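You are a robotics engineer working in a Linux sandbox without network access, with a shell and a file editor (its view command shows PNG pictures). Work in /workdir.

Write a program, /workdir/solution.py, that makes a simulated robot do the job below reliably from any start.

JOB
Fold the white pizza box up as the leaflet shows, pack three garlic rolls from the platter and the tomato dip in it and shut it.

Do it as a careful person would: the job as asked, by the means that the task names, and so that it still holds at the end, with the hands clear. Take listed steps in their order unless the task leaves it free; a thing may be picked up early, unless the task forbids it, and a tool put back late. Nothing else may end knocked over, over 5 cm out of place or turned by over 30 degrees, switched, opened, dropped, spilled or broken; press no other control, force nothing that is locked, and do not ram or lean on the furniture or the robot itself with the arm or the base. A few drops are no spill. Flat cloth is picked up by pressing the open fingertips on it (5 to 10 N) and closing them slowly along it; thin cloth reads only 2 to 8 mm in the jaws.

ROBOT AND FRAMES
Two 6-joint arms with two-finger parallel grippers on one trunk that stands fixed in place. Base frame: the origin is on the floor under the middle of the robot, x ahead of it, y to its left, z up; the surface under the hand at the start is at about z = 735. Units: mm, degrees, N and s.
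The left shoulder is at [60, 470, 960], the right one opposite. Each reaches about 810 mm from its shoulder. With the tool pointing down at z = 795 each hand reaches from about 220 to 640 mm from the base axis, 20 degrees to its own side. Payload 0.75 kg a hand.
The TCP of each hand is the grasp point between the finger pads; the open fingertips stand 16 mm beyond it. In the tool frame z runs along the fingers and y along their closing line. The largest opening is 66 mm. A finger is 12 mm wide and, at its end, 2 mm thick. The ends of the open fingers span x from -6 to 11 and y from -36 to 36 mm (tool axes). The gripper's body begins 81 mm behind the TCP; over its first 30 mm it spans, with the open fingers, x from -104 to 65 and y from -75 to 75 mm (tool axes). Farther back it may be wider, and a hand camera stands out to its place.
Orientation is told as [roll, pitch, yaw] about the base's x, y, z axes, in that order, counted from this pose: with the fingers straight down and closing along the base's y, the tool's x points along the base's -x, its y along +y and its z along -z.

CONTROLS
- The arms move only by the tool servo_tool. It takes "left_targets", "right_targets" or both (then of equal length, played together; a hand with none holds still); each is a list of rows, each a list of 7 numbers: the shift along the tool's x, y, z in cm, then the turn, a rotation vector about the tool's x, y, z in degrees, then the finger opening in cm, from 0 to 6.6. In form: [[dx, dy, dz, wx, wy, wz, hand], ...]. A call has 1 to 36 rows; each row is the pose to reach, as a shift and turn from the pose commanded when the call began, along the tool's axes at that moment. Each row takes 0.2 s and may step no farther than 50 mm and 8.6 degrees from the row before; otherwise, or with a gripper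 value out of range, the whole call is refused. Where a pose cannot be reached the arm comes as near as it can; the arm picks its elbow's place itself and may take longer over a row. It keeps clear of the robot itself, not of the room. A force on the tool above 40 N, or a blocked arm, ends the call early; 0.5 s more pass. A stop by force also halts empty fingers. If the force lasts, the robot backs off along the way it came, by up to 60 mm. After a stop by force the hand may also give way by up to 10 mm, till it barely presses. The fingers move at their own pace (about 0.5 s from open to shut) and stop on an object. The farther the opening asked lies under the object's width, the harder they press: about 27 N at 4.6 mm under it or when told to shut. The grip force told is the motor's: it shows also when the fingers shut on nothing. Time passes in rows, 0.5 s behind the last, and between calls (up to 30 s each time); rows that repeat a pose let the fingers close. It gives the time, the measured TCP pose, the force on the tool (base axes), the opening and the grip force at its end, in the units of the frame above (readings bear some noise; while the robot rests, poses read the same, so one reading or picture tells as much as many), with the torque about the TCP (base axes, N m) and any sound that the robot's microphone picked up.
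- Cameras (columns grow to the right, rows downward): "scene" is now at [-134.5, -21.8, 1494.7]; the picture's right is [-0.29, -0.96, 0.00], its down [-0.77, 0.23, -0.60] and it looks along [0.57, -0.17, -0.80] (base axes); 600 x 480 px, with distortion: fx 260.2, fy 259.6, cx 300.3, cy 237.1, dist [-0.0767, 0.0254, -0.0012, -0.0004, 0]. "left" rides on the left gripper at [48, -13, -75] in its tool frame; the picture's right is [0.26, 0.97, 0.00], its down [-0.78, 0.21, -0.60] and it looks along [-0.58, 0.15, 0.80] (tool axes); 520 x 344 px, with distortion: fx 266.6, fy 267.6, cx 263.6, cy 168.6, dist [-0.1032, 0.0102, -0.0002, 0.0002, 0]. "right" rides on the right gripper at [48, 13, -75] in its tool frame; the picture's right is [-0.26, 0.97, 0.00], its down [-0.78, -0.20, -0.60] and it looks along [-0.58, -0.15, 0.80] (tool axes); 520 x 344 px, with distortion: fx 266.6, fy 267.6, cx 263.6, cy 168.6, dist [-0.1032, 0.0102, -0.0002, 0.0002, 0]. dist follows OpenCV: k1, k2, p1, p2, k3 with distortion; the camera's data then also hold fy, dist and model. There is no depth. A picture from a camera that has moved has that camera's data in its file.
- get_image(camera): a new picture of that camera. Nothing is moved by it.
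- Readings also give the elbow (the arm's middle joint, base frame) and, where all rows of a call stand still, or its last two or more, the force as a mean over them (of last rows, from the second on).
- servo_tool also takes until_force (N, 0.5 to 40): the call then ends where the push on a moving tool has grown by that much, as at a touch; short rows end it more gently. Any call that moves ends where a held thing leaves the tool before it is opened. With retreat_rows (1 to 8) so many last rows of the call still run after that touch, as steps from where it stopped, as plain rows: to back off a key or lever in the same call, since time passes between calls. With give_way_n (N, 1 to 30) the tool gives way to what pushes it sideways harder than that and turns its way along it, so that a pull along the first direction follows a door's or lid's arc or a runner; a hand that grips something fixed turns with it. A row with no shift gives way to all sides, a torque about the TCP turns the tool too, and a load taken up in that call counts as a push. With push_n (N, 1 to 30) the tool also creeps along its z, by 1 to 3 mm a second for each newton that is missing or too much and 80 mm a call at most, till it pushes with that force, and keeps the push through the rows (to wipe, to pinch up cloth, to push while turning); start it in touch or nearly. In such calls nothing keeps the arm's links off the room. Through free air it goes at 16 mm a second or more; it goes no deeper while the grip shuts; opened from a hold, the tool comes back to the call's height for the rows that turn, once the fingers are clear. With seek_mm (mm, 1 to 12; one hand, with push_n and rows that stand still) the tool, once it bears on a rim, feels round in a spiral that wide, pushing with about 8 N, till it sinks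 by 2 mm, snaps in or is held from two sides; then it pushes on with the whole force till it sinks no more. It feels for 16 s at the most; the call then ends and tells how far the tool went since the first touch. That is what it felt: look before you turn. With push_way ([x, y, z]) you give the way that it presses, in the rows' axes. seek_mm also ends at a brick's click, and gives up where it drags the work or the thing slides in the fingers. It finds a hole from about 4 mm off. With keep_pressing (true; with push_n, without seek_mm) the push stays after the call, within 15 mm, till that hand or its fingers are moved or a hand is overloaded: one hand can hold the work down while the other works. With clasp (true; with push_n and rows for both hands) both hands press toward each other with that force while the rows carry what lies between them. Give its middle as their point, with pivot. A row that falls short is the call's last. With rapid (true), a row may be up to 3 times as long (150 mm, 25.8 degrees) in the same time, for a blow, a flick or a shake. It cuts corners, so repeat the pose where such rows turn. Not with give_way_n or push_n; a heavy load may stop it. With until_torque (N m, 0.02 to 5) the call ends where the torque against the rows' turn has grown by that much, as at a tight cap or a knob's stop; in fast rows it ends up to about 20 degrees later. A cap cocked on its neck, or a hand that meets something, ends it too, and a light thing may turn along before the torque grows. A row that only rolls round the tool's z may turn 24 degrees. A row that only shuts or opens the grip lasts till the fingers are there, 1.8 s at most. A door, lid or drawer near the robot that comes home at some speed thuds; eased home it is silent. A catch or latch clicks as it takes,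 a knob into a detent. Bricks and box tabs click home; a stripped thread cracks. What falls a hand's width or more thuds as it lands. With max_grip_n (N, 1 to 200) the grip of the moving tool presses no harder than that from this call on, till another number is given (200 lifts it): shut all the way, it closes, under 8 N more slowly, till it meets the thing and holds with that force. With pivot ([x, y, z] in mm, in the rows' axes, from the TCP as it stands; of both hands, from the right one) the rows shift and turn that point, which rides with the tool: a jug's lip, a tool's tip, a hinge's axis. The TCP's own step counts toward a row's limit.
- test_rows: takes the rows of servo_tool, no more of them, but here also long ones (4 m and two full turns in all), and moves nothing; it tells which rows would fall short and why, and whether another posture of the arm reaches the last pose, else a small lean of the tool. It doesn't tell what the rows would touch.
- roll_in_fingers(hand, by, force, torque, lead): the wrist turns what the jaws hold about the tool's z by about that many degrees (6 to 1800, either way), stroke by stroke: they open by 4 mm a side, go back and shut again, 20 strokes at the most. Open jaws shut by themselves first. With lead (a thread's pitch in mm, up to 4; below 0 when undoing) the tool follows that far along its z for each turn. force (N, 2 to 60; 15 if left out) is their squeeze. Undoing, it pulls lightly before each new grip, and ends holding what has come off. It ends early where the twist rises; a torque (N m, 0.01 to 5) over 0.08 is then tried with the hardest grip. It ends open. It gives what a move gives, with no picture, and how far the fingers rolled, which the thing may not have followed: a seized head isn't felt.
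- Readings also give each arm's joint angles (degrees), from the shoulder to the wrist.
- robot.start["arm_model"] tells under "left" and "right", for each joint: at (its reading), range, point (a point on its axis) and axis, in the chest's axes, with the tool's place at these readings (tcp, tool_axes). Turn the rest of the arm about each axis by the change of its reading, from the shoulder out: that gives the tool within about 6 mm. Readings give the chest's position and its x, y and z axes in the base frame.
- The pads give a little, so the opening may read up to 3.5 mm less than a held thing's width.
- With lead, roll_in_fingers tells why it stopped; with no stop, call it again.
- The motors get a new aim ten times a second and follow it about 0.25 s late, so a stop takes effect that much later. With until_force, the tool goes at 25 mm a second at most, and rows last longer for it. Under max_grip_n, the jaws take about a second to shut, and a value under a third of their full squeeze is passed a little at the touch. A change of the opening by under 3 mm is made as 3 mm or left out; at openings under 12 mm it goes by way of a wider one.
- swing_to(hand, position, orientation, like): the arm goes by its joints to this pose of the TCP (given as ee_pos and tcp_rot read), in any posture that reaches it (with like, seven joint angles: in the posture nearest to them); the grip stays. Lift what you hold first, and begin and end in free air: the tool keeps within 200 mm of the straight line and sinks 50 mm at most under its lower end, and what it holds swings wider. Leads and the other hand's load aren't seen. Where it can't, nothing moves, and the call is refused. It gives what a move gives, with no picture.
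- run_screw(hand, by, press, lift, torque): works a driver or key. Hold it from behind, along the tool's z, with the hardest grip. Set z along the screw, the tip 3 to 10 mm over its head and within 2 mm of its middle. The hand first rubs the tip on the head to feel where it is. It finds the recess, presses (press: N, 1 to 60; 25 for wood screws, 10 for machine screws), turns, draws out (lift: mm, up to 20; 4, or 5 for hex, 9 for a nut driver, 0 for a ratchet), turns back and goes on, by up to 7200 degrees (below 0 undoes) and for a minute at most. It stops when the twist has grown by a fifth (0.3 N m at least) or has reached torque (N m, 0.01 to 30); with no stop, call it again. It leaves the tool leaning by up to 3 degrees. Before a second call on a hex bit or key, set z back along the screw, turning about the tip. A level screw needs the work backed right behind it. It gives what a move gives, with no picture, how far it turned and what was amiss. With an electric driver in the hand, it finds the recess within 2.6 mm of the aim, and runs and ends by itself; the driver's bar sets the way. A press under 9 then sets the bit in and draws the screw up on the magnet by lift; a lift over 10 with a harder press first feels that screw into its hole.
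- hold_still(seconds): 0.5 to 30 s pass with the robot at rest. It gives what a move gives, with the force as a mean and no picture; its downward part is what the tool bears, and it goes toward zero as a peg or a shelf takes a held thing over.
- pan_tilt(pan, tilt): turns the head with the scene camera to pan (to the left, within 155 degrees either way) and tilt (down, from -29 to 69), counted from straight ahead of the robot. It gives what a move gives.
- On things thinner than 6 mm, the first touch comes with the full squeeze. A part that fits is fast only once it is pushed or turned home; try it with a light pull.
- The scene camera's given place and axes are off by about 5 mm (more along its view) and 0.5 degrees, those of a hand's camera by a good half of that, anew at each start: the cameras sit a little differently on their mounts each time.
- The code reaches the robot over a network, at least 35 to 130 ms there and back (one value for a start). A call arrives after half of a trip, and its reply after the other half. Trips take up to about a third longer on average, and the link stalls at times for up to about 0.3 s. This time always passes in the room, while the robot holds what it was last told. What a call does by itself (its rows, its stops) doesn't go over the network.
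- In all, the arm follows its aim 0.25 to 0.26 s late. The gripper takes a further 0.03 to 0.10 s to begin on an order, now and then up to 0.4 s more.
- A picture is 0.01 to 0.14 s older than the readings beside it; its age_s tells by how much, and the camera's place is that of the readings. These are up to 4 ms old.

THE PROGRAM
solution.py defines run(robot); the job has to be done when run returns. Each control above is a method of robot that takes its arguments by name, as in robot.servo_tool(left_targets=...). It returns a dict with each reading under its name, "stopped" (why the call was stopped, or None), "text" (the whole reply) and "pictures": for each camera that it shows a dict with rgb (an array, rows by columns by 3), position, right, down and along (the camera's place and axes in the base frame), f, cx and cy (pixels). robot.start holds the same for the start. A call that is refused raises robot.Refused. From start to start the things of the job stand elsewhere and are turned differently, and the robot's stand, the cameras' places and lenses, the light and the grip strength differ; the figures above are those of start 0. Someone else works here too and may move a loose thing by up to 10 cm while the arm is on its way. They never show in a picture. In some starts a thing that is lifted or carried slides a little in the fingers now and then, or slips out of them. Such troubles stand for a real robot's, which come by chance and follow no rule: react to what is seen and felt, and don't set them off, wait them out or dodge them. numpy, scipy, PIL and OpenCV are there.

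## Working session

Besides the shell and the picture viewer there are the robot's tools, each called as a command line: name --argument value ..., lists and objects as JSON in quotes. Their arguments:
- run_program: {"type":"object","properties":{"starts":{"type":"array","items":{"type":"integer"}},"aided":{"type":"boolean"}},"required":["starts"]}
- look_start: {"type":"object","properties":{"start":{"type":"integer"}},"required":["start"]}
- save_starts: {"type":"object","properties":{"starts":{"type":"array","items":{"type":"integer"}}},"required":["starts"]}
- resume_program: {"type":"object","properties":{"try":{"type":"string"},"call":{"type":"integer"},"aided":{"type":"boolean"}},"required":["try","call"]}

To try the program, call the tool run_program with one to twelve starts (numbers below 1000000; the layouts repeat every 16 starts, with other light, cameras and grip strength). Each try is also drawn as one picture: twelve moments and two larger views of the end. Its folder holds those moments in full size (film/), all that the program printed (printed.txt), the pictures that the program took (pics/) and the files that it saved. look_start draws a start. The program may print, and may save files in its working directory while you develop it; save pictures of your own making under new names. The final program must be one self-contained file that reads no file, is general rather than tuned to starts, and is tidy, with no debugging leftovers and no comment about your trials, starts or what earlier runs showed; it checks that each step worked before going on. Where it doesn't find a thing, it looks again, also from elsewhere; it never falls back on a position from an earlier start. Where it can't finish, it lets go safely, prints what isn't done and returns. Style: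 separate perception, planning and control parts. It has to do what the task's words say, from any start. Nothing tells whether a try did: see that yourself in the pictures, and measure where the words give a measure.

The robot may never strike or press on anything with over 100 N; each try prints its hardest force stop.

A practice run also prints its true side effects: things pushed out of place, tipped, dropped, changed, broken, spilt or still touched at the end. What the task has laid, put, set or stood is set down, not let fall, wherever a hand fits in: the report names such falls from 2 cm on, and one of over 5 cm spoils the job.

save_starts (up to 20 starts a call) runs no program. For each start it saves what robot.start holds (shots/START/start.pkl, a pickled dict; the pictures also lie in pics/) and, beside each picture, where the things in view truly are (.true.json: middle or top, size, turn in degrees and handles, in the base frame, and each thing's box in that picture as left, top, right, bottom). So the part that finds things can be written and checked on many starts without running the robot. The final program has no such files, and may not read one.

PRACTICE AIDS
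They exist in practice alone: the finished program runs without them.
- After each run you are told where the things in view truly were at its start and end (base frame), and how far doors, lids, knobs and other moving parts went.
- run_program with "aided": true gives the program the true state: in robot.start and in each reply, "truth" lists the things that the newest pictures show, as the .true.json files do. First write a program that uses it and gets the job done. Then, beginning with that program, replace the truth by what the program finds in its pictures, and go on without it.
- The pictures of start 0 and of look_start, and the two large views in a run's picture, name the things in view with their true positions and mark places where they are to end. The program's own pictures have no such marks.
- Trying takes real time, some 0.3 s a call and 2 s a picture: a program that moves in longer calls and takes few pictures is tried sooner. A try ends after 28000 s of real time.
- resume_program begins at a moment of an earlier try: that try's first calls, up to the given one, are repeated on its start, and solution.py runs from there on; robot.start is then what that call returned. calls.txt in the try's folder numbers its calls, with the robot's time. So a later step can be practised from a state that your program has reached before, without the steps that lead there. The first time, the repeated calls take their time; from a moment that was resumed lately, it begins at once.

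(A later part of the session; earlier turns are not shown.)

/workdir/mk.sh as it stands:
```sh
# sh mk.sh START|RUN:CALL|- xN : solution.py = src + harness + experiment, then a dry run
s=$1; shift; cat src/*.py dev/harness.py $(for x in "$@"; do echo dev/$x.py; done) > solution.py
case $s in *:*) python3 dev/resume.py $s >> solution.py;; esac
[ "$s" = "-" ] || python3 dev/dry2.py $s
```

```bash
cd /workdir && cat src/e_track.py src/f_skills.py
```

```text
# ----------------------------------------------------------------------------------------------
# Perception: one running estimate of the box, of the cameras' mounts and of the arms' errors
# ----------------------------------------------------------------------------------------------

class Tracker:
    """A Kalman filter over the box's place, the scene camera's mount, and for each arm its joint
    offsets, the shift of its base and its camera's mount."""
    PART = {"scene": slice(3, 9), "left": slice(9, 24), "right": slice(24, 39)}
    HAND_SPREAD = vec(0.8, 0.8, 0.8, 2.5, 2, 2.5, 4, 4, 3, 3, 2, 3.3, 0.3, 0.3, 0.3)
    SCENE_SPREAD = vec(4, 4, 7, 0.5, 0.5, 0.5)
    VIEW_SPREAD = vec(0.8, 0.8, 0.8, 0.2, 0.2, 0.2)

    def __init__(self, robot, arms):
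        self.robot, self.arms = robot, arms
        self.state = np.zeros(39)
        self.doubt = np.diag(np.r_[300, 300, 90, self.SCENE_SPREAD, self.HAND_SPREAD, self.HAND_SPREAD] ** 2)
        self.angles = {name: 0.0 for name in PANELS}

    @property
    def box(self):
        return Box(*self.state[:3], self.angles)

    def expect(self, box=None, shift=0.0, yaw=0.0):
        """The box has been handled: it should now be as given, give or take."""
        if box is not None:
            self.state[:3], self.angles = (box.x, box.y, box.yaw), dict(box.angles)
        self.doubt[:3, :3] += np.diag(vec(shift, shift, yaw) ** 2)

    def update(self, slopes, noise, change, remaining=None):
        """Take in a measurement of `slopes @ state`, or, with `remaining`, a finished fit of it."""
        expected = slopes @ self.doubt @ slopes.T + noise
        gain = self.doubt @ slopes.T @ np.linalg.inv(expected)
        self.state = self.state + gain @ change
        self.doubt = self.doubt - gain @ (expected if remaining is None else expected - remaining) @ gain.T
        for name, arm in self.arms.items():
            part = self.state[self.PART[name]]
            arm.calibrate(part[:6], part[6:9])

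    def see_fingers(self, name, picture):
        """Find a hand camera's mount from a picture of its open fingers."""
        hand = self.arms[name].reading
        view = View(picture)
        shift, contrast = camera_shift(view, hand)
        if contrast > 0.4:
            lever = TIP - hand.axes.T @ (view.place - hand.place)
            slopes = np.zeros((3, 39))
            slopes[:, self.PART[name]][:, 9:] = np.c_[np.eye(3), -np.radians(cross_matrix(lever))]
            self.update(slopes, np.diag(vec(0.5, 0.4, 0.8) ** 2), shift - slopes @ self.state)
        return contrast > 0.4

    def view(self, camera, picture=None):
        """A picture with its camera where it truly is; `slopes` tells how that depends on the state."""
        picture = picture or self.robot.get_image(camera=camera)["pictures"][camera]
        view, part = View(picture), self.state[self.PART[camera]]
        if camera == "scene":
            slopes = block_diag(view.axes, view.axes)
            view.error = slopes @ part
        else:
            arm = self.arms[camera]
            read, true = arm.reading, arm.pose
            rotation = true.axes @ turn(part[12:]) @ read.axes.T
            lever = view.place - read.place
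            place = true.place + true.axes @ (read.axes.T @ lever + part[9:12])
            view.pivot = read.place
            view.error = np.r_[place - read.place - rotation @ lever, turn_of(rotation)]
            jacobian = arm.chain.jacobian(arm.joints + arm.offsets)[2]
            slopes = np.block([[np.radians(jacobian[:3]), np.eye(3), true.axes, np.radians(cross_matrix(lever)) @ true.axes],
                               [jacobian[3:], np.zeros((3, 6)), true.axes]])
        view.slopes = np.zeros((9, 39))
        view.slopes[:3, :3], view.slopes[3:, self.PART[camera]] = np.eye(3), slopes
        return view

    def fit(self, view, creases, start):
        noise = np.diag(np.r_[0.01, 0.01, 0.01, self.VIEW_SPREAD] ** 2)
        doubt = view.slopes @ self.doubt @ view.slopes.T + noise
        error = view.error.copy()
        fit = Fit(self.box, view, doubt, {}, start, (12, 8, 5, 3)) if not creases else None
        if creases:
            steady = Fit(start, view, doubt, creases, start, (12, 8, 5))
            start = steady.box.but(self.angles)
            for name, spread in creases.items():
                start = search_angle(start, view, name, spread) if spread > 4 else start
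            view.error = error
        else:
            start = fit.box
        view.error = error
        fit = Fit(self.box, view, doubt, creases, start, (8, 5, 3, 2, 2))
        fit.noise = noise
        view.error = error
        return fit

    def take(self, view, fit):
        """Take a fit in if it is good."""
        self.last = view, fit
        if fit.count < 25 or fit.share < 0.45:
            return False
        self.update(view.slopes, fit.noise, fit.change, fit.covariance[:9, :9])
        self.angles = dict(fit.box.angles)
        view.error = fit.error
        return True

    def look(self, camera, creases=None, reach=0, picture=None):
        """Bring the estimate up to date with a picture. `creases` names the angles in doubt, with their spread."""
        view, box = self.view(camera, picture), self.box
        view.classify(Sight(box, view).points)
        start = search_pose(box, view, reach, reach / 6, np.linspace(-reach / 4, reach / 4, 7)) if reach else box
        return self.take(view, self.fit(view, creases or {}, start))

    def find(self, picture=None):
        """Search the table for the box with the scene camera, about where it was last known."""
        view, box = self.view("scene", picture), self.box
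        view.classify(table_grid((box.x, box.y), 220))
        coarse = search_pose(box, view, 160, 16, range(-48, 49, 6))
        start = search_pose(coarse, view, 16, 4, range(-6, 7, 2))
        known = self.state.copy(), self.doubt.copy()
        self.expect(start, 60, 20)
        if self.take(view, self.fit(view, {}, start)):
            return True
        self.state, self.doubt = known
        return False


# ----------------------------------------------------------------------------------------------
# Planning: poses about the box
# ----------------------------------------------------------------------------------------------

SHOULDER = {"left": vec(60, 470, 960), "right": vec(60, -470, 960)}
BENCH = (400.0, 175.0, 7.0)
PARKED = {"left": Pose.at_tip(vec(320, 380, TABLE + 200), tool(-25), WIDE), "right": Pose.at_tip(vec(320, -300, TABLE + 220), tool(30), WIDE)}


class Failed(Exception):
    """A step could not be done."""


def set_after(angle):
    """The angle that a crease keeps after it has been bent this far."""
    return max(0.0, 0.63 * (angle - 18))


def watching(point, heading, height=150.0, pitch=-15.0):
    """A pose from which the hand camera has `point` in the middle of its picture."""
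    axes = tool(heading, pitch)
    along = axes @ vec(-0.62, 0, 0.79)
    camera = point + along * (height + 90) / along[2]
    return Pose(camera - axes @ vec(48, 0, -75), axes, WIDE)


class Crease:
    """A crease whose parent lies flat on the table, and the poses of a hand that works on it. The inner
    fingertip stands on the parent, `inset` short of the crease; the hand leans inward about it."""

    def __init__(self, box, name, heading, along=0.0):
        panel = PANELS[name]
        self.length = 52.0 if name == "inner" else panel.length
        self.out, self.axis = box.axes @ panel.out, box.axes @ panel.axis
        self.point = box.world(panel.hinge + UP * CARD / 2) + self.axis * along
        self.upright = tool(box.yaw + heading)
        self.inner = -int(np.sign(self.upright[:, 1] @ self.out))

    def pose(self, inset, lean, opening, height=0.0, force=(0, 0, 0)):
        return Pose.at_tip(self.point - self.out * inset + UP * height, turn(self.axis * lean) @ self.upright, opening, self.inner, force)

    def stand_at(self, tip, inset):
        """Go on from where the inner fingertip has come down."""
        self.point = tip + self.out * inset


def on_lid(box, height=0.0, force=(0, 0, 0), y=-215.0):
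    """The right hand with its fingertips on the flat lid."""
    return Pose.at_tip(box.world((0, y, CARD + 3 + height)), tool(62 + box.yaw / 3, 36), 40, 0, force)


def panel_point(box, name, x, y, face=0.0):
    """Where a point of the flat blank has got to; `face` is +1 on the inner side of the card, -1 on the outer."""
    rotation, shift = box.frames()[name]
    return rotation @ vec(x, y, CARD / 2 * (1 + face)) + shift


def at_ear(box, name, angle, opening, height=0.0, stand=85.0, lead=0.0):
    """The left hand with an ear between its fingers. It holds the side nearly upright, and leans within the
    ear's plane as far as its reach asks for."""
    panel = PANELS[name]
    side, end = np.sign(panel.hinge[:2])
    rotation = box.but({name: angle + lead, panel.parent: 85.0}).frames()[name][0]
    point = panel_point(box.but({name: angle, panel.parent: stand}), name, side * 110, end * 117)
    homeward = (SHOULDER["left"] - point) * (1, 1, 0)
    up = UP + unit(homeward) * np.clip((np.linalg.norm(homeward) - 500) / 216, 0, 0.45)
    y = rotation[:, 2] * -end
    z = -unit(up - y * (up @ y))
    return Pose.at_tip(point - z * height, np.c_[np.cross(y, z), y, z], opening)


def leaning(box, angle):
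    """Tool axes that close along the box's Y, with the hand's top leaning toward its front by `angle`."""
    return turn(-box.axes[:, 0] * angle) @ tool(box.yaw)


def front_path(box, x=0.0):
    """The left hand's poses for the front. One fingertip carries the inner wall up and over; from where
    the front wall stands, the other backs it, and the two close on the double wall."""
    def tips(front, hem, backing=40):
        top = hem / 2 - max(0.0, 130 - hem) / 5
        bent = box.but({"front": front, "top": top, "inner": hem - top})
        push = bent.frames()["inner"][0][:, 2] * 6
        return panel_point(bent, "inner", x, 141 + 33, -1), panel_point(bent, "front", x, 81.3 + backing, -1), push

    carry, close = [], []
    carry += [Pose.at_tip(box.world((x, y, z)), leaning(box, 38), 0) for y, z in ((210, 9), (183, 9), (174, 16))]
    for front, hem, opening in ((0, 45, 0), (10, 51, 0), (20, 57, 14), (32, 63, 32), (44, 70, 48), (56, 76, 56), (68, 82, 54)):
        inside, _, push = tips(front, hem)
        carry.append(Pose.at_tip(inside, leaning(box, 38), opening, -1, push))
    for front, hem, backing in ((80, 88, 40), (87, 94, 40), (90, 104, 38), (90, 116, 34), (90, 130, 29), (90, 145, 25), (90, 160, 22), (90, 180, 19)):
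        inside, outside, push = tips(front, hem, backing)
        across = box.local(inside) - box.local(outside)
        lean = np.degrees(np.arctan2(across[2], -across[1])) if hem < 150 else 0.0
        close.append(Pose.at_tip((inside + outside) / 2, leaning(box, lean), np.linalg.norm(across), 0, -UP * 5 - box.axes[:, 1] * 4))
    return carry, close


# ----------------------------------------------------------------------------------------------
# Control: the folds
# ----------------------------------------------------------------------------------------------

class Folder:
    def __init__(self, robot, start):
        self.motion = Motion(robot, start)
        self.left, self.right = (self.motion.arms[name] for name in HANDS)
        self.tracker = Tracker(robot, self.motion.arms)
        self.play, self.move, self.settle = self.motion.play, self.motion.move, self.motion.settle

    @property
    def box(self):
        return self.tracker.box

    def note(self, *words, **more):
        pass

    def rise(self, arm, height, opening=None):
        pose = arm.goal
        eased = [pose.but(force=pose.force / 2), pose.but(force=(0, 0, 0))] * bool(pose.force.any())
        self.motion.insist(arm, [*eased, pose.but(UP * 8, force=(0, 0, 0)), pose.but(UP * height, opening, (0, 0, 0))], step=25)
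        self.tracker.expect(None, 4 * len(eased), len(eased))

    def inspect(self, arm, pose, creases=None, reach=0):
        self.move(arm, [pose], hold=1)
        seen = self.tracker.look(arm.name, creases, reach)
        self.note("inspect")
        return seen

    def survey(self, start):
        """Find the blank, and learn each arm's errors from two views of it."""
        for name in HANDS:
            self.tracker.see_fingers(name, start["pictures"][name])
        self.tracker.expect(Box(405, 195, 22))
        if not self.tracker.find(start["pictures"]["scene"]):
            raise Failed("the blank was not found")
        self.note("scene")
        for heading, height in ((-50, 190), (-5, 130)):
            self.inspect(self.left, watching(self.box.world((0, 70, 0)), self.box.yaw / 2 + heading, height), reach=24)
        self.move(self.left, [PARKED["left"]])
        for heading, height in ((20, 170), (65, 110)):
            self.inspect(self.right, watching(self.box.world((0, -220, 0)), heading, height, 5), reach=24)

    def place(self, x, y, yaw):
        """Slide the flat-lidded box over the table, one hand pressed on its floor and one on its lid."""
        for _ in range(3):
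            box = self.box
            if np.hypot(box.x - x, box.y - y) < 12 and abs(box.yaw - yaw) < 4:
                return
            goal = Box(x, y, yaw, box.angles)

            def poses(at, height=0.0, press=0.0, pull=0.0):
                floor = Pose.at_tip(at.world((0, 30, CARD + height)), tool(at.yaw / 2 - 40, 8), 40)
                hands = {"left": floor, "right": on_lid(at, height)}
                ways = {"left": goal.world((0, 30, 0)) - box.world((0, 30, 0)), "right": on_lid(goal).place - on_lid(box).place}
                return {name: hands[name].but(force=pull * ways[name] / max(np.linalg.norm(ways[name]), 10) - UP * press) for name in HANDS}

            def together(*stages, **options):
                return self.play(**{name: [stage[name] for stage in stages] for name in HANDS}, **options)

            together(poses(box, 100), poses(box, 20))
            self.left.anchor(), self.right.anchor()
            together(poses(box), poses(box, 0, 16), step=10, hold=1)
            self.note("pressed"), self.note("pressed", arm=self.right)
            count = max(a.steps_to(b, 7, 2.5) for a, b in zip(poses(box).values(), poses(goal).values()))
            between = [Box(*(vec(box.x, box.y, box.yaw) * (1 - t) + vec(x, y, yaw) * t)) for t in np.linspace(0, 1, count + 1)]
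            together(*(poses(at, 0, 16, 5) for at in between), hold=1)
            self.note("dragged"), self.note("dragged", arm=self.right)
            together(poses(goal), poses(goal, 100))
            self.tracker.expect(goal, 15, 6)
            self.play(left=[watching(goal.world((0, 40, 0)), yaw - 40)], right=[PARKED["right"]], hold=1)
            self.tracker.look("left", reach=36)
            self.note("after drag")

    def stroke(self, name, heading, along=0.0, goal=90.0):
        """Bend a crease further with one hand: one fingertip holds the parent down, the other takes the free edge."""
        arm, angle = self.left, self.box.angles[name]
        crease = Crease(self.box, name, heading, along)
        reach = crease.length * cos_sin(angle)[0] + CARD / 2 * cos_sin(angle)[1]
        flatten = angle > 58
        inset = 6.0 if name == "inner" else min(WIDE - reach - 2, 50) if flatten else min(WIDE - reach - 5, 12)
        short = inset - 7 if flatten else inset
        wide = min(WIDE, reach + inset + 9)
        level = -np.degrees(CARD / wide) if angle < 12 else 0.0
        low = crease.length * cos_sin(angle)[1] + 12
        self.move(arm, [crease.pose(short, level, wide, low + 4)], step=15)
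        self.settle(arm, crease.pose(short, level, wide, low), 2.0, 1)
        arm.anchor()
        press = 23.0
        self.move(arm, [crease.pose(short, level, wide, 16), crease.pose(inset, level, wide, 6), crease.pose(inset, level, wide),
                        crease.pose(inset, level, wide, 0, -UP * 7), crease.pose(inset, level, wide, 0, -UP * press)], step=8, hold=1)
        self.note("down", crease, inset)
        crease.stand_at(arm.pose.tip(crease.inner), inset)

        def hold(lean, opening, asked=None, pull=2.0, share=1.0):
            force = -UP * press * share - crease.out * pull
            return crease.pose(inset, lean, opening, 0, force).but(opening=opening if asked is None else max(asked, 0))

        def pressing(poses, **options):
            nonlocal press
            went = self.move(arm, poses, **options)
            press = float(np.clip(press + 0.7 * (28 - np.linalg.norm(arm.force)), 14, 32)) if went else 20.0
            return went

        def lift(leans, swing):
            for lean in leans:
                chord = arm.reading.opening
                went = pressing([hold(lean, chord, chord - 14)], swing=swing)
                self.note("lean %d p%d" % (lean, press), crease, inset)
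                if not went or arm.grip < 3:
                    break
            return lean

        def close(first, last, lean_at, **more):
            openings = np.linspace(first, last, max(int((first - last) / 3.2), 1) + 1)[1:]
            return pressing([hold(lean_at(g), g, **more) for g in openings], hold=1, max_grip_n=200)

        chord = reach + inset
        if not flatten:
            pressing([hold(level, chord, chord - 14, 0)], hold=4, max_grip_n=9 if angle < 3 else 13)
            self.note("squeeze", crease, inset)
        if flatten:
            pressing([hold(20, WIDE, pull=0)], swing=4)
            pressing([hold(40, WIDE, pull=0)], swing=4)
            self.note("lean", crease, inset)
            for last in (0.9 * inset, 0.6 * inset, 0.24 * inset):
                went = close(arm.goal.opening, last, lambda g: min(40, 24 + 25 * g / inset))
                self.note("close p%d" % press, crease, inset)
                if not went:
                    break
            lean, reached = 34, 155
        elif name == "inner":
            chord = arm.reading.opening
            pressing([hold(level + 2, chord, chord - 14)], swing=1, hold=1, max_grip_n=12)
            lean = lift(np.linspace(0, 36 - angle, 4)[1:], 1.8)
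            reached = angle + lean + 2
        elif angle < 3:
            chord = arm.reading.opening
            pressing([hold(level + 2, chord, chord - 14)], swing=1, hold=1, max_grip_n=15)
            lean = lift((12, 20, 28), 1.5)
            reached = lean + 2
        else:
            lean = lift((18, 36, min(54, goal / 0.63 + 18 - angle)), 3) if angle < 40 else 0
            reached = angle + lean + 3
            if goal > 45 and (angle >= 40 or angle > 24 and arm.grip < 3 and lean < 46):
                close(arm.reading.opening, inset + 4, lambda g: lean)
                self.note("close", crease, inset)
                if arm.reading.opening < inset + 14:
                    for leans in np.linspace(lean, 46, 11)[1:].reshape(2, 5):
                        pressing([hold(a, inset * cos_sin(a)[0] + CARD, 0) for a in leans], hold=1, max_grip_n=22)
                        self.note("over", crease, inset)
                    lean, reached = 46, 130
        openings = np.linspace(arm.reading.opening, WIDE, 7)
        self.motion.insist(arm, [hold(lean, g, pull=0, share=share) for g, share in zip(openings, np.linspace(0.8, 0.4, 7))], step=20)
        self.motion.insist(arm, [hold(0, WIDE, pull=0, share=0.3), crease.pose(inset, 0, WIDE, 25), crease.pose(inset, 0, WIDE, 70)], step=20)
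        self.tracker.expect(self.box.but({name: max(angle, set_after(reached))}), 6, 2)
        self.tracker.look("left", {name: 12})
        self.note("set")

    def fold_flat(self, name, heading, goal, along=0.0):
        crease = Crease(self.box, name, heading, along)
        self.move(self.left, [crease.pose(6, 0, WIDE, 110), crease.pose(6, 0, WIDE, 60)], hold=1)
        self.tracker.look("left")
        self.note("hover " + name)
        for _ in range(8):
            if self.box.angles[name] >= goal - 6:
                break
            self.stroke(name, heading, along, goal)
        self.rise(self.left, 40)

    def press_down(self, arm, pose, force):
        """Hold the work down at `pose`, coming from above."""
        self.move(arm, [pose.but(UP * 90), pose.but(UP * 20)])
        arm.anchor()
        self.move(arm, [pose, pose.but(force=-UP * force / 2)], step=10, hold=1)
        self.move(arm, [arm.pose.but(opening=pose.opening, force=-UP * force)])
        self.note("hold", arm=arm)

    def turn_ear(self, name):
        """Take an ear between the fingers and turn it well past square, so that it springs back to square."""
        arm, box = self.left, self.box
        side, start = PANELS[name].parent, box.angles[name]
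        stand = box.angles[side] - 4
        self.move(arm, [at_ear(box, name, start, 46, 90, stand), at_ear(box, name, start, 46, 45, stand)], swing=8)
        self.settle(arm, at_ear(box, name, start, 46, 38, stand), 2.0, 1)
        self.move(arm, [at_ear(box, name, start, 46, 0, stand), at_ear(box, name, start, 25), at_ear(box, name, start, 4)], step=12, hold=2, max_grip_n=200)
        self.note("fork")
        self.move(arm, [at_ear(box, name, angle, 4, lead=angle / 20) for angle in np.linspace(start, 158, 23)[1:]], swing=8.2)
        self.note("ear")
        self.move(arm, [at_ear(box, name, angle, 4, lead=(angle - 86) / 9) for angle in np.linspace(151, 86, 10)]
                  + [at_ear(box, name, 86, 4, stand=93), at_ear(box, name, 86, 26), at_ear(box, name, 86, 26, 50), at_ear(box, name, 86, WIDE, 70)], swing=8.2)
        self.tracker.expect(box.but({name: 83}), 4, 2)
        self.inspect(arm, watching(box.world(PANELS[name].hinge * (0.4, 0.5, 0)), box.yaw, 150, -25), {name: 12, side: 4})

    def fold_ears(self):
        self.press_down(self.right, on_lid(self.box, y=-270), 24)
        for name in ("near front ear", "far front ear", "far back ear", "near back ear"):
            if self.box.angles[name] < 65:
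                self.turn_ear(name)
        self.rise(self.right, 90)

    def fold_front(self):
        arm = self.left
        view = watching(self.box.world((0, 110, 0)), self.box.yaw - 20, 130, -20)
        self.inspect(arm, view, reach=12)
        box = self.box
        self.press_down(self.right, Pose.at_tip(box.world((0, -47, CARD + 1)), turn(-box.axes[:, 1] * 5) @ leaning(box, -36), 0), 26)
        self.tracker.expect(None, 3, 1)
        self.tracker.look("left")
        self.note("held")
        box = self.box
        carry, close = front_path(box)
        self.move(arm, [carry[0].but(UP * 90), carry[0].but(UP * 12)])
        self.settle(arm, carry[0], 2.0, 2)
        for pose in carry[1:] + close:
            self.move(arm, [pose], step=8, swing=4, max_grip_n=200)
            self.note("front")
        self.move(arm, [close[-1].but(opening=0)], hold=4)
        self.note("shut")
        self.move(arm, [close[-1].but(opening=30, force=(0, 0, 0))], hold=2)
        self.note("open")
        self.rise(arm, 100, WIDE)
        self.rise(self.right, 110)
        self.note("done")
        self.tracker.expect(box.but({"front": 90, "top": 90, "inner": 90, **{n: 90 for n in PANELS if "side" in n or "front ear" in n}}), 4, 2)
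        self.inspect(arm, watching(box.world((0, 40, 0)), box.yaw, 150, -25), reach=12)
```

```bash
cd /workdir && cat dev/harness.py dev/x5.py dev/x6.py dev/x7.py dev/x2.py dev/resume.py dev/dry2.py dev/lg.sh dev/mont.py
```

```text
# ---------------- development harness (not part of the final program) ----------------
import pickle, sys, time
LOG=[]
def say(*a): LOG.append(' '.join(map(str,a)))
np.set_printoptions(precision=1, suppress=True, linewidth=220)
TRUE={'right side':'near side','left side':'far side','right front ear':'near front ear','left front ear':'far front ear','right back ear':'near back ear','left back ear':'far back ear','front wall':'front','wall top':'top','inner wall':'inner','back wall':'back','lid':'lid','right lid wing':'near wing','left lid wing':'far wing','lid flap':'flap'}
ABBR={'near side':'Sn','far side':'Sf','near front ear':'Efn','far front ear':'Eff','near back ear':'Ebn','far back ear':'Ebf','front':'F','top':'T','inner':'I','back':'B','lid':'L','near wing':'Wn','far wing':'Wf','flap':'P','floor':'_'}
def true_box(things,old=None):
    b=old.copy() if old else Box(0,0,0); b.z=getattr(old,'z',0); b.tilt=getattr(old,'tilt',0)
    for t in things or []:
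        if t['name']=='white pizza box': b.x,b.y,b.yaw=*t['centre'][:2],wrap(t['yaw']+180); b.z=t['centre'][2]-736; b.tilt=t['tilt']
        elif t['name'][16:] in TRUE: b.angles[TRUE[t['name'][16:]]]=t['now']
    return b
def fmt(b,only=None):
    return '(%.0f,%.0f,%.0f%s) '%(b.x,b.y,b.yaw,' z%d t%d'%(b.z,b.tilt) if getattr(b,'z',0)>1 or getattr(b,'tilt',0)>1 else '')+' '.join('%s=%.0f'%(ABBR[k],v) for k,v in b.angles.items() if abs(v)>1.5 and (only is None or k in only))
class Logged:
    def __init__(s,robot):
        s._r=robot; s.start=robot.start; s.Refused=robot.Refused; s.log=[]; s.snap=None; s.snaps={}; s.n=RESUME['n'] if 'RESUME' in globals() else 0; s.truth=true_box(robot.start.get('truth')); s.time=robot.start.get('time',0)
        s.log.append(('start',{},robot.start,None))
    def __getattr__(s,name):
        f=getattr(s._r,name)
        def call(**k):
            if s.snap: s.snaps[s.n]=s.snap()
            r=f(**k); s.n+=name!='test_rows'; s.truth=true_box(r.get('truth'),s.truth); s.time=r.get('time',s.time)
            fr=sys._getframe(1); st=[]
            while fr and len(st)<7:
                st.append('%s:%d'%(fr.f_code.co_name,fr.f_lineno)); fr=fr.f_back
            st=[x for x in st if x.split(':')[0] not in('play','move','<lambda>')][:4]
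            s.log.append((name,k,r,st))
            if r.get('stopped') and 'as was asked' not in r['stopped']: say('   STOP',s.n,st[:2],r['stopped'][11:80])
            for l in r.get('text','').split('\n'):
                if 'out of reach' in l: say('   SHORT',s.n,st[:3],l[:5],l[55:140])
            if r.get('sound'): say('   SOUND',s.n,r['sound'])
            return r
        return call
    def save(s): pickle.dump(s.log,open('out.pkl','wb'))
class Dev(Folder):
    """prints estimate against truth; with aid=True wrong angles are put right from the truth"""
    aid=True; only=None
    def __init__(s,robot):
        s.R=Logged(robot); st=dict(robot.start); s.dry=st.get('dry'); s.fits=[]
        if 'RESUME' in globals(): st['arm_model']=RESUME['model']
        Folder.__init__(s,s.R,st); s.start=st; take=s.tracker.take; T=s.tracker
        s.R.snap=lambda: dict(state=T.state.tolist(),doubt=T.doubt.tolist(),angles={k:float(v) for k,v in T.angles.items()},
            arms={h:[[x.tolist() for x in (q.place,q.axes,np.array(q.opening),q.force)] for q in (a.aim,a.goal)]+[a.lag.tolist(),a.trim.tolist()] for h,a in s.motion.arms.items()})
        if 'RESUME' in globals():
            T.state,T.doubt,T.angles=np.array(RESUME['state']),np.array(RESUME['doubt']),dict(RESUME['angles'])
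            for h,a in s.motion.arms.items():
                q=T.state[T.PART[h]]; a.calibrate(q[:6],q[6:9])
                if 'arms' in RESUME: q=RESUME['arms'][h]; a.aim,a.goal,a.lag,a.trim=Pose(*q[0]),Pose(*q[1]),np.array(q[2]),np.array(q[3])
        def logged_take(view,fit):
            before=s.tracker.box; e0=view.error.copy(); ok=take(view,fit) if not s.dry else True
            s.fits.append((s.R.n,view.place,view.axes,view.pivot,e0,fit.error,(before.x,before.y,before.yaw,before.angles),(fit.box.x,fit.box.y,fit.box.yaw,fit.box.angles),fit.count,fit.share,ok)); s.new=True
            return ok
        s.tracker.take=logged_take; s.new=False
        if s.dry: s.tracker.look=lambda *a,**k: True
    def note(s,tag,crease=None,inset=0,arm=None):
        arm=arm or s.left; t=s.R.truth; b=s.box; line='%3d %3.0fs %s'%(s.R.n,s.R.time,tag)
        if s.new:
            s.new=False; f=s.fits[-1]; line+=' fit %d %.2f%s est %s'%(f[8],f[9],'' if f[10] else ' REJECTED',fmt(b,s.only))
            for k,v in t.angles.items():
                if abs(v-b.angles[k])>4 and s.aid and not s.dry: s.tracker.angles[k]=v; line+=' FIX '+ABBR[k]
        else:
            A=t.axes.T; p=t.local(arm.pose.tip(crease.inner if crease else 0))
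            line+=' tip %s F %s T %s g %.0f/%.0f'%(p.round().astype(int),(A@arm.force).round().astype(int),(A@arm.torque).round(1),arm.reading.opening,arm.grip)
        say(line,'|',fmt(t,s.only))
    def save(s):
        open('log.txt','w').write('\n'.join(LOG)+'\n'); print(LOG[-1] if LOG else '')
        s.R.snaps[s.R.n]=s.R.snap(); s.R.save(); pickle.dump(dict(snaps=s.R.snaps,first=RESUME['n'] if 'RESUME' in globals() else 0,fits=s.fits,state=s.tracker.state,doubt=s.tracker.doubt),open('fits.pkl','wb'))
def guarded(f):
    def run(robot):
        D=Dev(robot)
        try: f(D)
        except Exception:
            import traceback; traceback.print_exc(file=sys.stdout if not D.dry else sys.stderr)
        finally: D.save()
    return run
def scoop_path(box, x=0.0):
    h0=box.angles['top']+box.angles['inner']; i0=box.angles['inner']
    def at(front, top, bend, s, lean, push=3.0, gap=0.0):
        bent = box.but({"front": front, "top": top, "inner": i0+bend})
        normal=bent.frames()["inner"][0][:, 2]
        return Pose.at_tip(panel_point(bent, "inner", x, 141 + s, -1)-normal*gap, leaning(box, lean), WIDE, 1, normal*push)
    entry=[Pose.at_tip(box.world((x,y,4.5)),leaning(box,52),WIDE,1) for y in (206,184)]
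    up=[at(*r) for r in ((3,4,8,38,52),(14,8,12,34,52),(28,8,12,28,52),(44,8,10,24,52),(60,7,9,23,48),(76,7,9,23,44),(90,7,9,23,40))]
    over=[at(90,t,b,s,l,6) for t,b,s,l in ((22,18,23,38),(42,18,24,36),(62,16,26,34),(82,16,28,32),(88,22,30,30))]
    return entry,up,over
def front_path2(box, x=0.0, s=35.0):
    def tips(front, hem, backing=40, s=s):
        top = min(hem - box.angles['inner'] - 12, 88) if hem<178 else 90
        bent = box.but({"front": front, "top": top, "inner": hem - top})
        push = bent.frames()["inner"][0][:, 2] * 6
        return panel_point(bent, "inner", x, 141 + s, -1), panel_point(bent, "front", x, 81.3 + backing, -1), push
    f0,h0=box.angles['front'],box.angles['top']+box.angles['inner']
    carry, close = [], []
    inside,_,push=tips(f0,h0)
    carry += [Pose.at_tip(inside-push*k, leaning(box, 38), 54, -1) for k in (3,0.5)]
    for front, hem in ((44, 70), (56, 76), (68, 82)):
        if front>f0+4:
            inside, _, push = tips(front, max(hem,h0+10))
            carry.append(Pose.at_tip(inside, leaning(box, 38), 56, -1, push))
    for front, hem, backing, ss in ((80, 88, 40,s), (87, 96, 40,s), (90, 106, 38,s), (90, 118, 33,s), (90, 130, 27,s+1), (90, 145, 21,s+2), (90, 160, 16,s+3), (90, 180, 13,s+5)):
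        inside, outside, push = tips(front, max(hem,h0+10), backing, ss)
        across = box.local(inside) - box.local(outside)
        lean = np.degrees(np.arctan2(across[2], -across[1])) if hem < 150 else 0.0
        close.append(Pose.at_tip((inside + outside) / 2, leaning(box, lean), np.linalg.norm(across), 0, -UP * 5 - box.axes[:, 1] * 2))
    return carry, close
def front_pass(D):
    arm=D.left; box=D.box
    carry, close = front_path2(box)
    D.move(arm, [carry[0].but(UP * 12)])
    D.settle(arm, carry[0], 2.0, 2)
    for pose in carry[1:] + close:
        D.move(arm, [pose], step=8, swing=4, max_grip_n=200)
        D.note("front want %s %.0f"%(box.local(pose.tip()).round()[1:],pose.opening))
    D.move(arm, [close[-1].but(opening=0)], hold=4)
    D.note("shut")
    D.move(arm, [close[-1].but(opening=30, force=(0, 0, 0))], hold=2)
    D.note("open")
    D.rise(arm, 100, WIDE)
    D.note("done")
def true_angles(D):
    if not D.dry:
        for k,v in D.R.truth.angles.items(): D.tracker.angles[k]=v
def front_try(D):
    arm=D.left
    D.inspect(arm, watching(D.box.world((0, 110, 0)), D.box.yaw - 20, 130, -20), reach=12); box=D.box
    D.press_down(D.right, Pose.at_tip(box.world((0, -47, CARD + 1)), turn(-box.axes[:, 1] * 5) @ leaning(box, -36), 0), 26)
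    D.tracker.expect(None, 3, 1); D.tracker.look("left"); box=D.box
    entry,up,over=scoop_path(box)
    D.move(arm,[entry[0].but(UP*70),entry[0].but(UP*12)]); D.settle(arm,entry[0],1.5,2)
    for p in entry[1:]+up+over:
        D.move(arm,[p],step=6,swing=4); D.note('scoop want %s'%box.local(p.tip(1)).round()[1:]+' at %s'%D.R.truth.local(arm.pose.tip(1)).round()[1:])
    D.move(arm,[p.but(force=(0,0,0)) for p in (over[2],over[0],up[-2],up[-3].but(box.axes[:,1]*25+UP*25))],step=14)
    D.note('back'); D.tracker.angles.update(front=48,top=45); true_angles(D)
    front_pass(D)
    D.rise(D.right,110); true_angles(D)
    D.inspect(D.left, watching(D.box.world((0, 40, 0)), D.box.yaw, 150, -25), reach=12)
@guarded
def run(D):
    D.fold_flat('inner',0,16); D.fold_ears(); D.note('MARK')
    D.only=['front','top','inner','far side','near side','far front ear','near front ear']; front_try(D)
def at_side(box, name, angle, force=0.0, gap=0.0, y=30.0, r=46.0):
    """The left hand with its outer finger against the outside of a side wall."""
    panel = PANELS[name]; s = np.sign(panel.hinge[0]); out = box.axes[:, 0] * s
    lean = np.interp(angle, (75, 115), (15, 0))
    axes = turn(box.axes[:, 1] * s * lean) @ tool(box.yaw - 90, 12)
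    bent = box.but({name: angle})
    inward = bent.frames()[name][0][:, 2]
    tip = panel_point(bent, name, s * (81.5 + r), y, -1)
    if angle < 75:
        tip = panel_point(bent, name, s * 135, y, -1) - (53.5 - r) * (turn(box.axes[:, 1] * s * lean) @ UP)
        inward = unit(inward - out)
    return Pose.at_tip(tip + out * gap, axes, np.interp(angle, (100, 140), (WIDE, 30)), int(np.sign(axes[:, 1] @ out)), inward * force)
def floor_hold(box,x=0): return Pose.at_tip(box.world((x, -50, CARD + 1)), turn(-box.axes[:, 1] * 5) @ leaning(box, -36), 0)
def press_side(D,name):
    arm,box=D.left,D.box; a0=box.angles[name]; s=np.sign(PANELS[name].hinge[0])
    first=at_side(box,name,a0,gap=9); finger=int(np.sign(first.axes[:,1]@box.axes[:,0]*s))
    def ang():
        p=box.local(arm.pose.tip(finger)); d=vec(p[0]*s-81.5,p[2]-1.5); r=np.linalg.norm(d); return np.degrees(np.arctan2(d[1],d[0])+np.arcsin(1.5/r)),r
    D.move(arm,[first.but(UP*(100-box.local(first.tip())[2])),first.but(UP*25)]); D.settle(arm,first,2.0,1)
    for a,b in ((a0,90),(90,134)):
        D.move(arm,[at_side(box,name,t,4) for t in np.linspace(a,b,8)],step=8,swing=4); D.note('push %.0f r%.0f'%ang())
    for a,f in ((146,12),(153,20),(157,26),(158,30),(159,33)):
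        ok=D.move(arm,[at_side(box,name,a,f)],step=6,hold=1); D.note('press %.0f r%.0f'%ang())
        if not ok or ang()[0]>157: break
    D.motion.insist(arm,[at_side(box,name,t,f) for t,f in ((155,15),(145,6),(130,3),(115,2),(100,1),(85,0))]+[at_side(box,name,85,gap=6),at_side(box,name,85,gap=6).but(UP*60)],step=12)
    D.tracker.expect(box.but({name:90}),3,1); D.tracker.look('left',{name:8}); D.note('set')
@guarded
def run(D):
    D.inspect(D.left, watching(D.box.world((0, 60, 0)), D.box.yaw - 50, 150, -15), reach=12)
    D.press_down(D.right,floor_hold(D.box),26)
    D.tracker.expect(None, 3, 1); D.tracker.look("left")
    press_side(D,'far side'); press_side(D,'near side'); D.note('MARK'); D.rise(D.right,110)
@guarded
def run(D):
    D.survey(D.start); D.place(*BENCH)
    D.fold_flat('near side',-90,66); D.fold_flat('far side',-90,66); D.note('MARK')
    D.fold_flat('far side',-90,90); D.fold_flat('near side',-90,90);  D.fold_flat('inner',0,32)
    D.note('MARK'); D.fold_ears(); D.note('MARK'); D.fold_front()
import sys,glob,pickle,json,numpy as np
run,n=sys.argv[1].split(':'); n=int(n); d=glob.glob('runs/'+run+'*')[0]; N=int(d.split('start')[1].split('_')[0])
F=pickle.load(open(d+'/fits.pkl','rb'))
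if 'snaps' in F: R=F['snaps'][n]
else:
    f=[f for f in F['fits'] if f[0]<=n and f[10]][-1]; st=F['state'].copy(); st[:3]=f[7][:3]
    R=dict(state=st.tolist(),doubt=F['doubt'].tolist(),angles={k:float(v) for k,v in f[7][3].items()})
R['n']=n; R['model']=json.loads(json.dumps(pickle.load(open(f'shots/{N%16}/start.pkl','rb'))['arm_model'],default=lambda a:a.tolist()))
print('RESUME=',repr(R))
import sys,json,runpy,pickle,os,io,contextlib,glob,traceback; sys.path.insert(0,'dev')
from dry import *
class Fake2(Fake):
    def servo_tool(s,left_targets=None,right_targets=None,**k):
        for rows in (left_targets,right_targets):
            if rows:
                assert len(rows)<=36; a=np.array([[0]*7]+rows)
                assert np.linalg.norm(np.diff(a[:,:3],axis=0),axis=1).max()<=5.0,'step'
        return Fake.servo_tool(s,left_targets,right_targets,**k)
    def get_image(s,camera):
        r=Fake.get_image(s,camera); r['dry']=True; return r
if __name__=='__main__':
    a=sys.argv[1]
    if ':' in a:
        d=glob.glob('runs/'+a.split(':')[0]+'*')[0]; log=pickle.load(open(d+'/out.pkl','rb')); n=a.split(':')[1]; first=pickle.load(open(d+'/fits.pkl','rb')).get('first',0); log=log[:int(n)-first+1]
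        st=dict([e[2] for e in log if 'left_ee_pos' in e[2]][-1]); st['truth']=log[-1][2]['truth']; N=int(d.split('start')[1].split('_')[0])%16
        st['arm_model']=pickle.load(open(f'shots/{N}/start.pkl','rb'))['arm_model']; f=Fake2(N,st)
    else: f=Fake2(int(a)%16)
    f.start['dry']=True
    g=runpy.run_path('solution.py'); os.chdir('tmp')
    with contextlib.redirect_stdout(io.StringIO()): g['run'](f)
    print('dry ok',f.n,'calls')
# sh dev/lg.sh RUN [sed-range] : compact log
grep -v "held thing" runs/$1*/log.txt | sed -e 's/ T \[[^]]*\]//' -e 's/  */ /g' -e 's/\[ /[/g' | sed -n "${2:-1,\$}p" | cut -c1-${3:-170}
import sys,glob,numpy as np
from PIL import Image
# mont.py run cam [crop x0,y0,x1,y1] [scale] [cols] [slice]
d=sorted(glob.glob('runs/'+sys.argv[1]+'*'))[-1]; cam=sys.argv[2]
crop=eval(sys.argv[3]) if len(sys.argv)>3 else None; s=float(sys.argv[4]) if len(sys.argv)>4 else 1; n=int(sys.argv[5]) if len(sys.argv)>5 else 3
f=sorted(glob.glob(d+'/film/*.png')) if cam=='film' else sorted(glob.glob(d+f'/pics/*_{cam}.png'))
if len(sys.argv)>6: f=eval('f['+sys.argv[6]+']') if ':' in sys.argv[6] else [f[i] for i in eval(sys.argv[6]+',')]
ims=[]
for x in f:
    im=Image.open(x).convert('RGB')
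    if 'left' in x or 'right' in x: im=im.rotate(180)
    if crop: im=im.crop(crop)
    im=im.resize((int(im.width*s),int(im.height*s)),Image.LANCZOS); a=np.array(im); a=(255*(a/255)**0.75).astype(np.uint8)
    import cv2; cv2.putText(a,x.split('/')[-1][:-4],(3,12),0,.45,(255,255,0)); ims.append(a)
while len(ims)%n: ims.append(ims[0]*0)
Image.fromarray(np.vstack([np.hstack(ims[i:i+n]) for i in range(0,len(ims),n)])).save('tmp/a.jpg',quality=88)
```

View /workdir/start0/pics/000_scene.png

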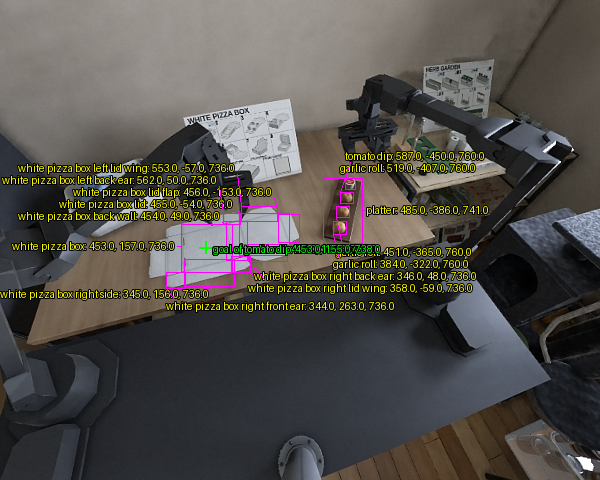

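```bash
cd /workdir && sh mk.sh 027_start4:107 x7 2>&1 | grep -v table; cat tmp/log.txt | cut -c1-170; cat dev/dry.py
```

```text
dry ok 18 calls
108 193s inspect tip [-66 127 136] F [ 0  0 -2] T [-0. -0.  0.] g 66/10 | (385,182,6) Sf=68 Sn=62
111 193s hold tip [ -36 -101  -91] F [0 0 0] T [ 0. -0. -0.] g 0/10 | (385,182,6) Sf=68 Sn=62
114 193s push 97 r54 tip [37 26 61] F [ 0  0 -2] T [-0. -0.  0.] g 66/10 | (385,182,6) Sf=68 Sn=62
115 193s push 146 r50 tip [16 29 31] F [ 0  0 -2] T [-0. -0.  0.] g 35/10 | (385,182,6) Sf=68 Sn=62
116 193s press 170 r62 tip [-1 34 15] F [ 0  0 -2] T [-0. -0.  0.] g 30/10 | (385,182,6) Sf=68 Sn=62
117 193s set tip [ 60  29 129] F [ 0  0 -2] T [-0. -0.  0.] g 66/10 | (385,182,6) Sf=68 Sn=62
120 193s push 103 r51 tip [-45  30  58] F [ 0  0 -2] T [-0. -0.  0.] g 66/10 | (385,182,6) Sf=68 Sn=62
121 193s push 142 r54 tip [-29  34  37] F [ 0  0 -2] T [-0. -0.  0.] g 35/10 | (385,182,6) Sf=68 Sn=62
122 193s press 156 r56 tip [-23  39  26] F [ 0  0 -2] T [-0. -0.  0.] g 30/10 | (385,182,6) Sf=68 Sn=62
123 193s press 166 r54 tip [-21  44  16] F [ 0  0 -2] T [-0. -0.  0.] g 30/10 | (385,182,6) Sf=68 Sn=62
124 193s set tip [-61  27 127] F [ 0  0 -2] T [-0. -0.  0.] g 66/10 | (385,182,6) Sf=68 Sn=62
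124 193s MARK tip [-61  27 127] F [ 0  0 -2] T [-0. -0.  0.] g 66/10 | (385,182,6) Sf=68 Sn=62
import sys,json,runpy; sys.path.insert(0,'dev')
from lib import *; from kin import Kin
BOXES=[((-35,-75,-110),(35,75,-81)),((-125,-21,-150),(-60,21,-92)),((-60,-30,-200),(35,30,-110)),((40,-22,-98),(65,22,-72)),((-25,-50,-81),(25,50,-45))]
def cloud(b,n=4):
    g=np.stack(np.meshgrid(*[np.linspace(b[0][i],b[1][i],n) for i in range(3)]),-1).reshape(-1,3); return g
PTS=np.vstack([cloud(b,5) for b in BOXES[:4]])
def sdf(P,b):
    c=(V(*b[0])+b[1])/2; e=(V(*b[1])-b[0])/2; q=np.abs(P-c)-e
def body(K,q):
    p,R,P,A=K.fk(q,True); return p,R,PTS@R.T+p,P[2]+np.linspace(0,1,8)[:,None]*(P[4]-P[2])
def gap(a,b):
    d=[]
    for x,y in((a,b),(b,a)):
        L=(x[2]-y[0])@y[1]; F=(x[3]-y[0])@y[1]
        d+=[min(sdf(L,bx).min(),sdf(F,bx).min()-35) for bx in BOXES]
    return min(min(d),np.linalg.norm(a[3][:,None]-b[3],axis=2).min()-70)
class Fake:
    class Refused(Exception): pass
    def __init__(s,n,start=None):
        s.start=start or pickle.load(open(f'shots/{n}/start.pkl','rb'))
        st0=pickle.load(open(f'shots/{n}/start.pkl','rb')); s.pics=st0['pictures']
        s.tr=s.start.get('truth') or json.load(open(f'shots/{n}/pics/000_scene.true.json'))['things']; s.start['truth']=s.tr
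        s.K={h:Kin(st0['arm_model'][h]) for h in HANDS}; s.q={h:np.delete(s.start[h+'_joint angles'],2) for h in s.K}
        s.c={h:[np.array(s.start[h+'_ee_pos']),rpy2R(s.start[h+'_tcp_rot']),66] for h in s.K}; s.n=0
    def rep(s):
        r=dict(s.start); r['pictures']={}; r['text']=''; r['stopped']=None; r['sound']=None
        for h in s.K:
            r[h+'_ee_pos']=list(s.c[h][0]); r[h+'_tcp_rot']=list(R2rpy(s.c[h][1])); r[h+'_gripper_width']=max(s.c[h][2],s.fakeg(h)); r[h+'_joint angles']=list(np.insert(s.q[h],2,0)); r[h+'_grip_force']=10
        return r
    def fakeg(s,h): return 45 if s.c[h][2] in(1,20) else 0
    def servo_tool(s,left_targets=None,right_targets=None,**k):
        s.n+=1; T={h:r for h,r in (('left',left_targets),('right',right_targets)) if r}; c0={h:list(s.c[h]) for h in T}; W={}
        def note(k,v): W[k]=min(W.get(k,999),v)
        for i in range(len(next(iter(T.values())))):
            for h,rows in T.items():
                r=rows[i]; p=c0[h][0]+c0[h][1]@V(*r[:3])*10; R=c0[h][1]@rotv(r[3:6]); s.q[h],e=s.K[h].ik(p,R,s.q[h]); s.c[h]=[p,R,r[6]*10]
                note(h+' ik',16-e*8); note(h+' sing',abs(s.q[h][4])+5); note(h+' elbow',s.q[h][2]-8)
            if i%2==0 or i==len(rows)-1:
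                b={h:body(s.K[h],s.q[h]) for h in HANDS}; note('hands',gap(b['left'],b['right']))
                for h in T: note(h+' table',b[h][2][:,2].min()-735+5); note(h+' platform',sdf(b[h][2],((-500,-900,0),(180,900,833))).min())
        bad={k:round(v) for k,v in W.items() if v<15}
        if bad:
            import traceback; fr=[f for f in traceback.extract_stack() if f.filename=='solution.py' and f.name not in('go','mv','<module>','play','move','call','settle')]
            print('  !!',s.n,[(f.name,f.lineno) for f in fr][-2:],bad,file=sys.stderr)
        return s.rep()
    def swing_to(s,hand,position,orientation,**k):
        s.c[hand][:2]=np.array(position),rpy2R(orientation); s.q[hand],e=s.K[hand].ik(*s.c[hand][:2],s.q[hand])
        if e>1: print('  !! swing',hand,e,file=sys.stderr)
        return s.rep()
    def get_image(s,camera): return dict(stopped=None,text='',truth=s.tr,pictures={camera:s.pics[camera]})
    def hold_still(s,seconds): return s.rep()
    def pan_tilt(s,**k): return s.rep()
if __name__=='__main__':
    import os,io,contextlib,glob
    a=sys.argv[1]
    if ':' in a:
        d=glob.glob('runs/'+a.split(':')[0]+'*')[0]; log=pickle.load(open(d+'/out.pkl','rb')); st=dict([r for _,_,r in log if 'left_ee_pos' in r][-1]); st['truth']=log[-1][2]['truth']
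        f=Fake(int(d.split('start')[1])%16,st)
    else: f=Fake(int(a))
    g=runpy.run_path('solution.py'); os.chdir('tmp')
    with contextlib.redirect_stdout(io.StringIO()): g['run'](f)
    print('dry ok',f.n,'calls')
```

resume_program --try "027_start4" --call 107 --aided true

```text
start 4: the program ran to its end; ended at 237 s after 25 calls; force stops 0; side effects: none; picture: runs/033_start4/film.png
truly, at the start (base frame, mm): white pizza box middle [407.0, 173.0, 736.0], turned -178.0 degrees; garlic roll middle [378.0, -264.0, 760.0], turned -163.0 degrees; white pizza box inside top [407.0, 172.0, 738.0], turned -178.0 degrees; garlic roll middle [452.0, -295.0, 760.0], turned -123.0 degrees; garlic roll middle [305.0, -233.0, 760.0], turned 157.0 degrees; tomato dip middle [525.0, -326.0, 760.0], turned -113.0 degrees; white pizza box right back ear middle [303.0, 62.0, 736.0], turned to 0.0 degrees (shut 90.0, open 0.0); white pizza box back wall middle [411.0, 65.0, 736.0], turned to -0.0 degrees (shut 90.0, open 0.0); white pizza box right lid wing middle [318.0, -45.0, 736.0], turned to 0.0 degrees (shut 90.0, open 0.0); white pizza box lid middle [415.0, -38.0, 736.0], turned to 0.0 degrees (shut 90.0, open 0.0); white pizza box right side middle [299.0, 169.0, 736.0], turned to -0.0 degrees (shut 90.0, open 0.0); platter middle [415.0, -280.0, 741.0], turned -113.0 degrees; white pizza box left back ear middle [519.0, 70.0, 736.0], turned to 0.0 degrees (shut 90.0, open 0.0); white pizza box left lid wing middle [513.0, -37.0, 736.0], turned to 0.0 degrees (shut 90.0, open 0.0); white pizza box lid flap middle [419.0, -136.0, 736.0], turned to 0.0 degrees (shut 90.0, open 0.0); white pizza box left side middle [515.0, 178.0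, 736.0], turned to -0.0 degrees (shut 90.0, open 0.0)
truly, at the end (base frame, mm): white pizza box middle [384.0, 182.0, 737.0], turned -174.0 degrees; garlic roll middle [378.0, -264.0, 760.0], turned -163.0 degrees; white pizza box inside top [384.0, 180.0, 738.0], turned -174.0 degrees; garlic roll middle [452.0, -295.0, 760.0], turned -123.0 degrees; garlic roll middle [305.0, -233.0, 760.0], turned 157.0 degrees; tomato dip middle [525.0, -326.0, 760.0], turned -113.0 degrees; white pizza box right side middle [301.0, 173.0, 763.0], turned to 85.6 degrees (shut 90.0, open 0.0); white pizza box back wall middle [395.0, 74.0, 737.0], turned to 0.1 degrees (shut 90.0, open 0.0); white pizza box right front ear middle [273.0, 273.0, 762.0], turned to -35.9 degrees (shut 90.0, open 0.0); white pizza box left side middle [466.0, 191.0, 763.0], turned to 87.9 degrees (shut 90.0, open 0.0); white pizza box right back ear middle [295.0, 70.0, 762.0], turned to -35.9 degrees (shut 90.0, open 0.0); white pizza box front wall middle [372.0, 290.0, 737.0], turned to 0.1 degrees (shut 90.0, open 0.0); white pizza box wall top middle [369.0, 319.0, 737.0], turned to -0.0 degrees (shut 90.0, open 0.0); white pizza box lid middle [407.0, -28.0, 737.0], turned to -0.1 degrees (shut 90.0, open 0.0); white pizza box inner wall middle [366.0, 349.0, 737.0], turned to -0.0 degrees (shut 90.0, open 0.0); white pizza box left front ear middle [473.0, 294.0, 762.0], turned to -38.5 degrees (shut 90.0, open 0.0)
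truly, parts that move: white pizza box right back ear turns from 90 (shut) to 0 (open) degrees: 0 at the start, -75.1 to 0 on the way, -35.9 at the end; white pizza box back wall turns from 90 (shut) to 0 (open) degrees: -0 at the start, -0 to 0.1 on the way, 0.1 at the end; white pizza box right lid wing turns from 90 (shut) to 0 (open) degrees: 0 at the start, 0 to 0.1 on the way, 0.1 at the end; white pizza box lid turns from 90 (shut) to 0 (open) degrees: 0 at the start, -0.1 to 0 on the way, -0.1 at the end; white pizza box right side turns from 90 (shut) to 0 (open) degrees: -0 at the start, -0 to 160.4 on the way, 85.6 at the end; white pizza box left back ear turns from 90 (shut) to 0 (open) degrees: 0 at the start, -78.9 to 0.2 on the way, -38.4 at the end; white pizza box left lid wing turns from 90 (shut) to 0 (open) degrees: 0 at the start, 0 to 0.1 on the way, 0.1 at the end; white pizza box lid flap turns from 90 (shut) to 0 (open) degrees: 0 at the start, 0 to 0 on the way, 0 at the end
131 234s MARK tip [-68  32 115] F [ 1  0 -2] T [-0.  0.  0.] g 66/0 | (384,182,6) Sf=88 Eff=-38 Ebf=-38 Sn=86 Efn=-36 Ebn=-36
```

```bash
cd /workdir && sh dev/lg.sh 033
```

```text
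109 196s inspect fit 117 0.70 est (378,183,6) Sf=69 Sn=64 | (385,182,6) Sf=68 Sn=62
112 203s hold tip [-5 -49 3] F [4 2 26] g 0/24 | (385,182,6) Sf=68 Sn=62
116 209s push 97 r44 fit 101 0.62 est (378,183,7) Sf=69 Sn=64 FIX Sf | (384,182,6) Sf=100 Sn=62
117 212s push 135 r48 tip [24 32 36] F [3 1 7] g 35/2 | (384,182,6) Sf=137 Eff=-3 Ebf=-3 Sn=62
118 213s press 145 r48 tip [21 32 30] F [6 -1 14] g 31/3 | (384,182,6) Sf=146 Eff=-22 Ebf=-22 Sn=62
119 214s press 155 r48 tip [16 32 24] F [11 -4 16] g 31/4 | (384,182,6) Sf=155 Eff=-53 Ebf=-53 Sn=62
120 215s press 162 r48 tip [14 32 18] F [14 -7 21] g 32/6 | (384,182,6) Sf=162 Eff=-79 Ebf=-79 Sn=62
122 218s set fit 89 0.77 est (377,184,7) Sf=87 Sn=64 FIX Eff FIX Ebf | (384,182,6) Sf=88 Eff=-38 Ebf=-38 Sn=62
125 225s push 94 r48 tip [-55 31 55] F [-3 2 0] g 66/1 | (384,182,6) Sf=88 Eff=-38 Ebf=-38 Sn=91
126 227s push 135 r48 tip [-38 31 37] F [-4 1 2] g 35/1 | (384,182,6) Sf=88 Eff=-38 Ebf=-38 Sn=134
127 228s press 146 r49 tip [-34 31 30] F [-7 2 14] g 31/2 | (384,182,6) Sf=88 Eff=-38 Ebf=-38 Sn=144 Efn=-18 Ebn=-18
128 230s press 153 r49 tip [-31 31 25] F [-5 1 17] g 31/2 | (384,182,6) Sf=88 Eff=-38 Ebf=-38 Sn=151 Efn=-41 Ebn=-41
129 231s press 161 r49 tip [-28 31 19] F [-3 -3 14] g 30/1 | (384,182,6) Sf=88 Eff=-38 Ebf=-38 Sn=160 Efn=-75 Ebn=-75
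131 234s set fit 88 0.64 est (376,183,7) Sf=87 Eff=-38 Ebf=-38 Sn=90 FIX Sn FIX Efn FIX Ebn | (384,182,6) Sf=88 Eff=-38 Ebf=-38 Sn=86 Efn=-36 Ebn=-36
131 234s MARK tip [-68 32 115] F [1 0 -2] g 66/0 | (384,182,6) Sf=88 Eff=-38 Ebf=-38 Sn=86 Efn=-36 Ebn=-36
```

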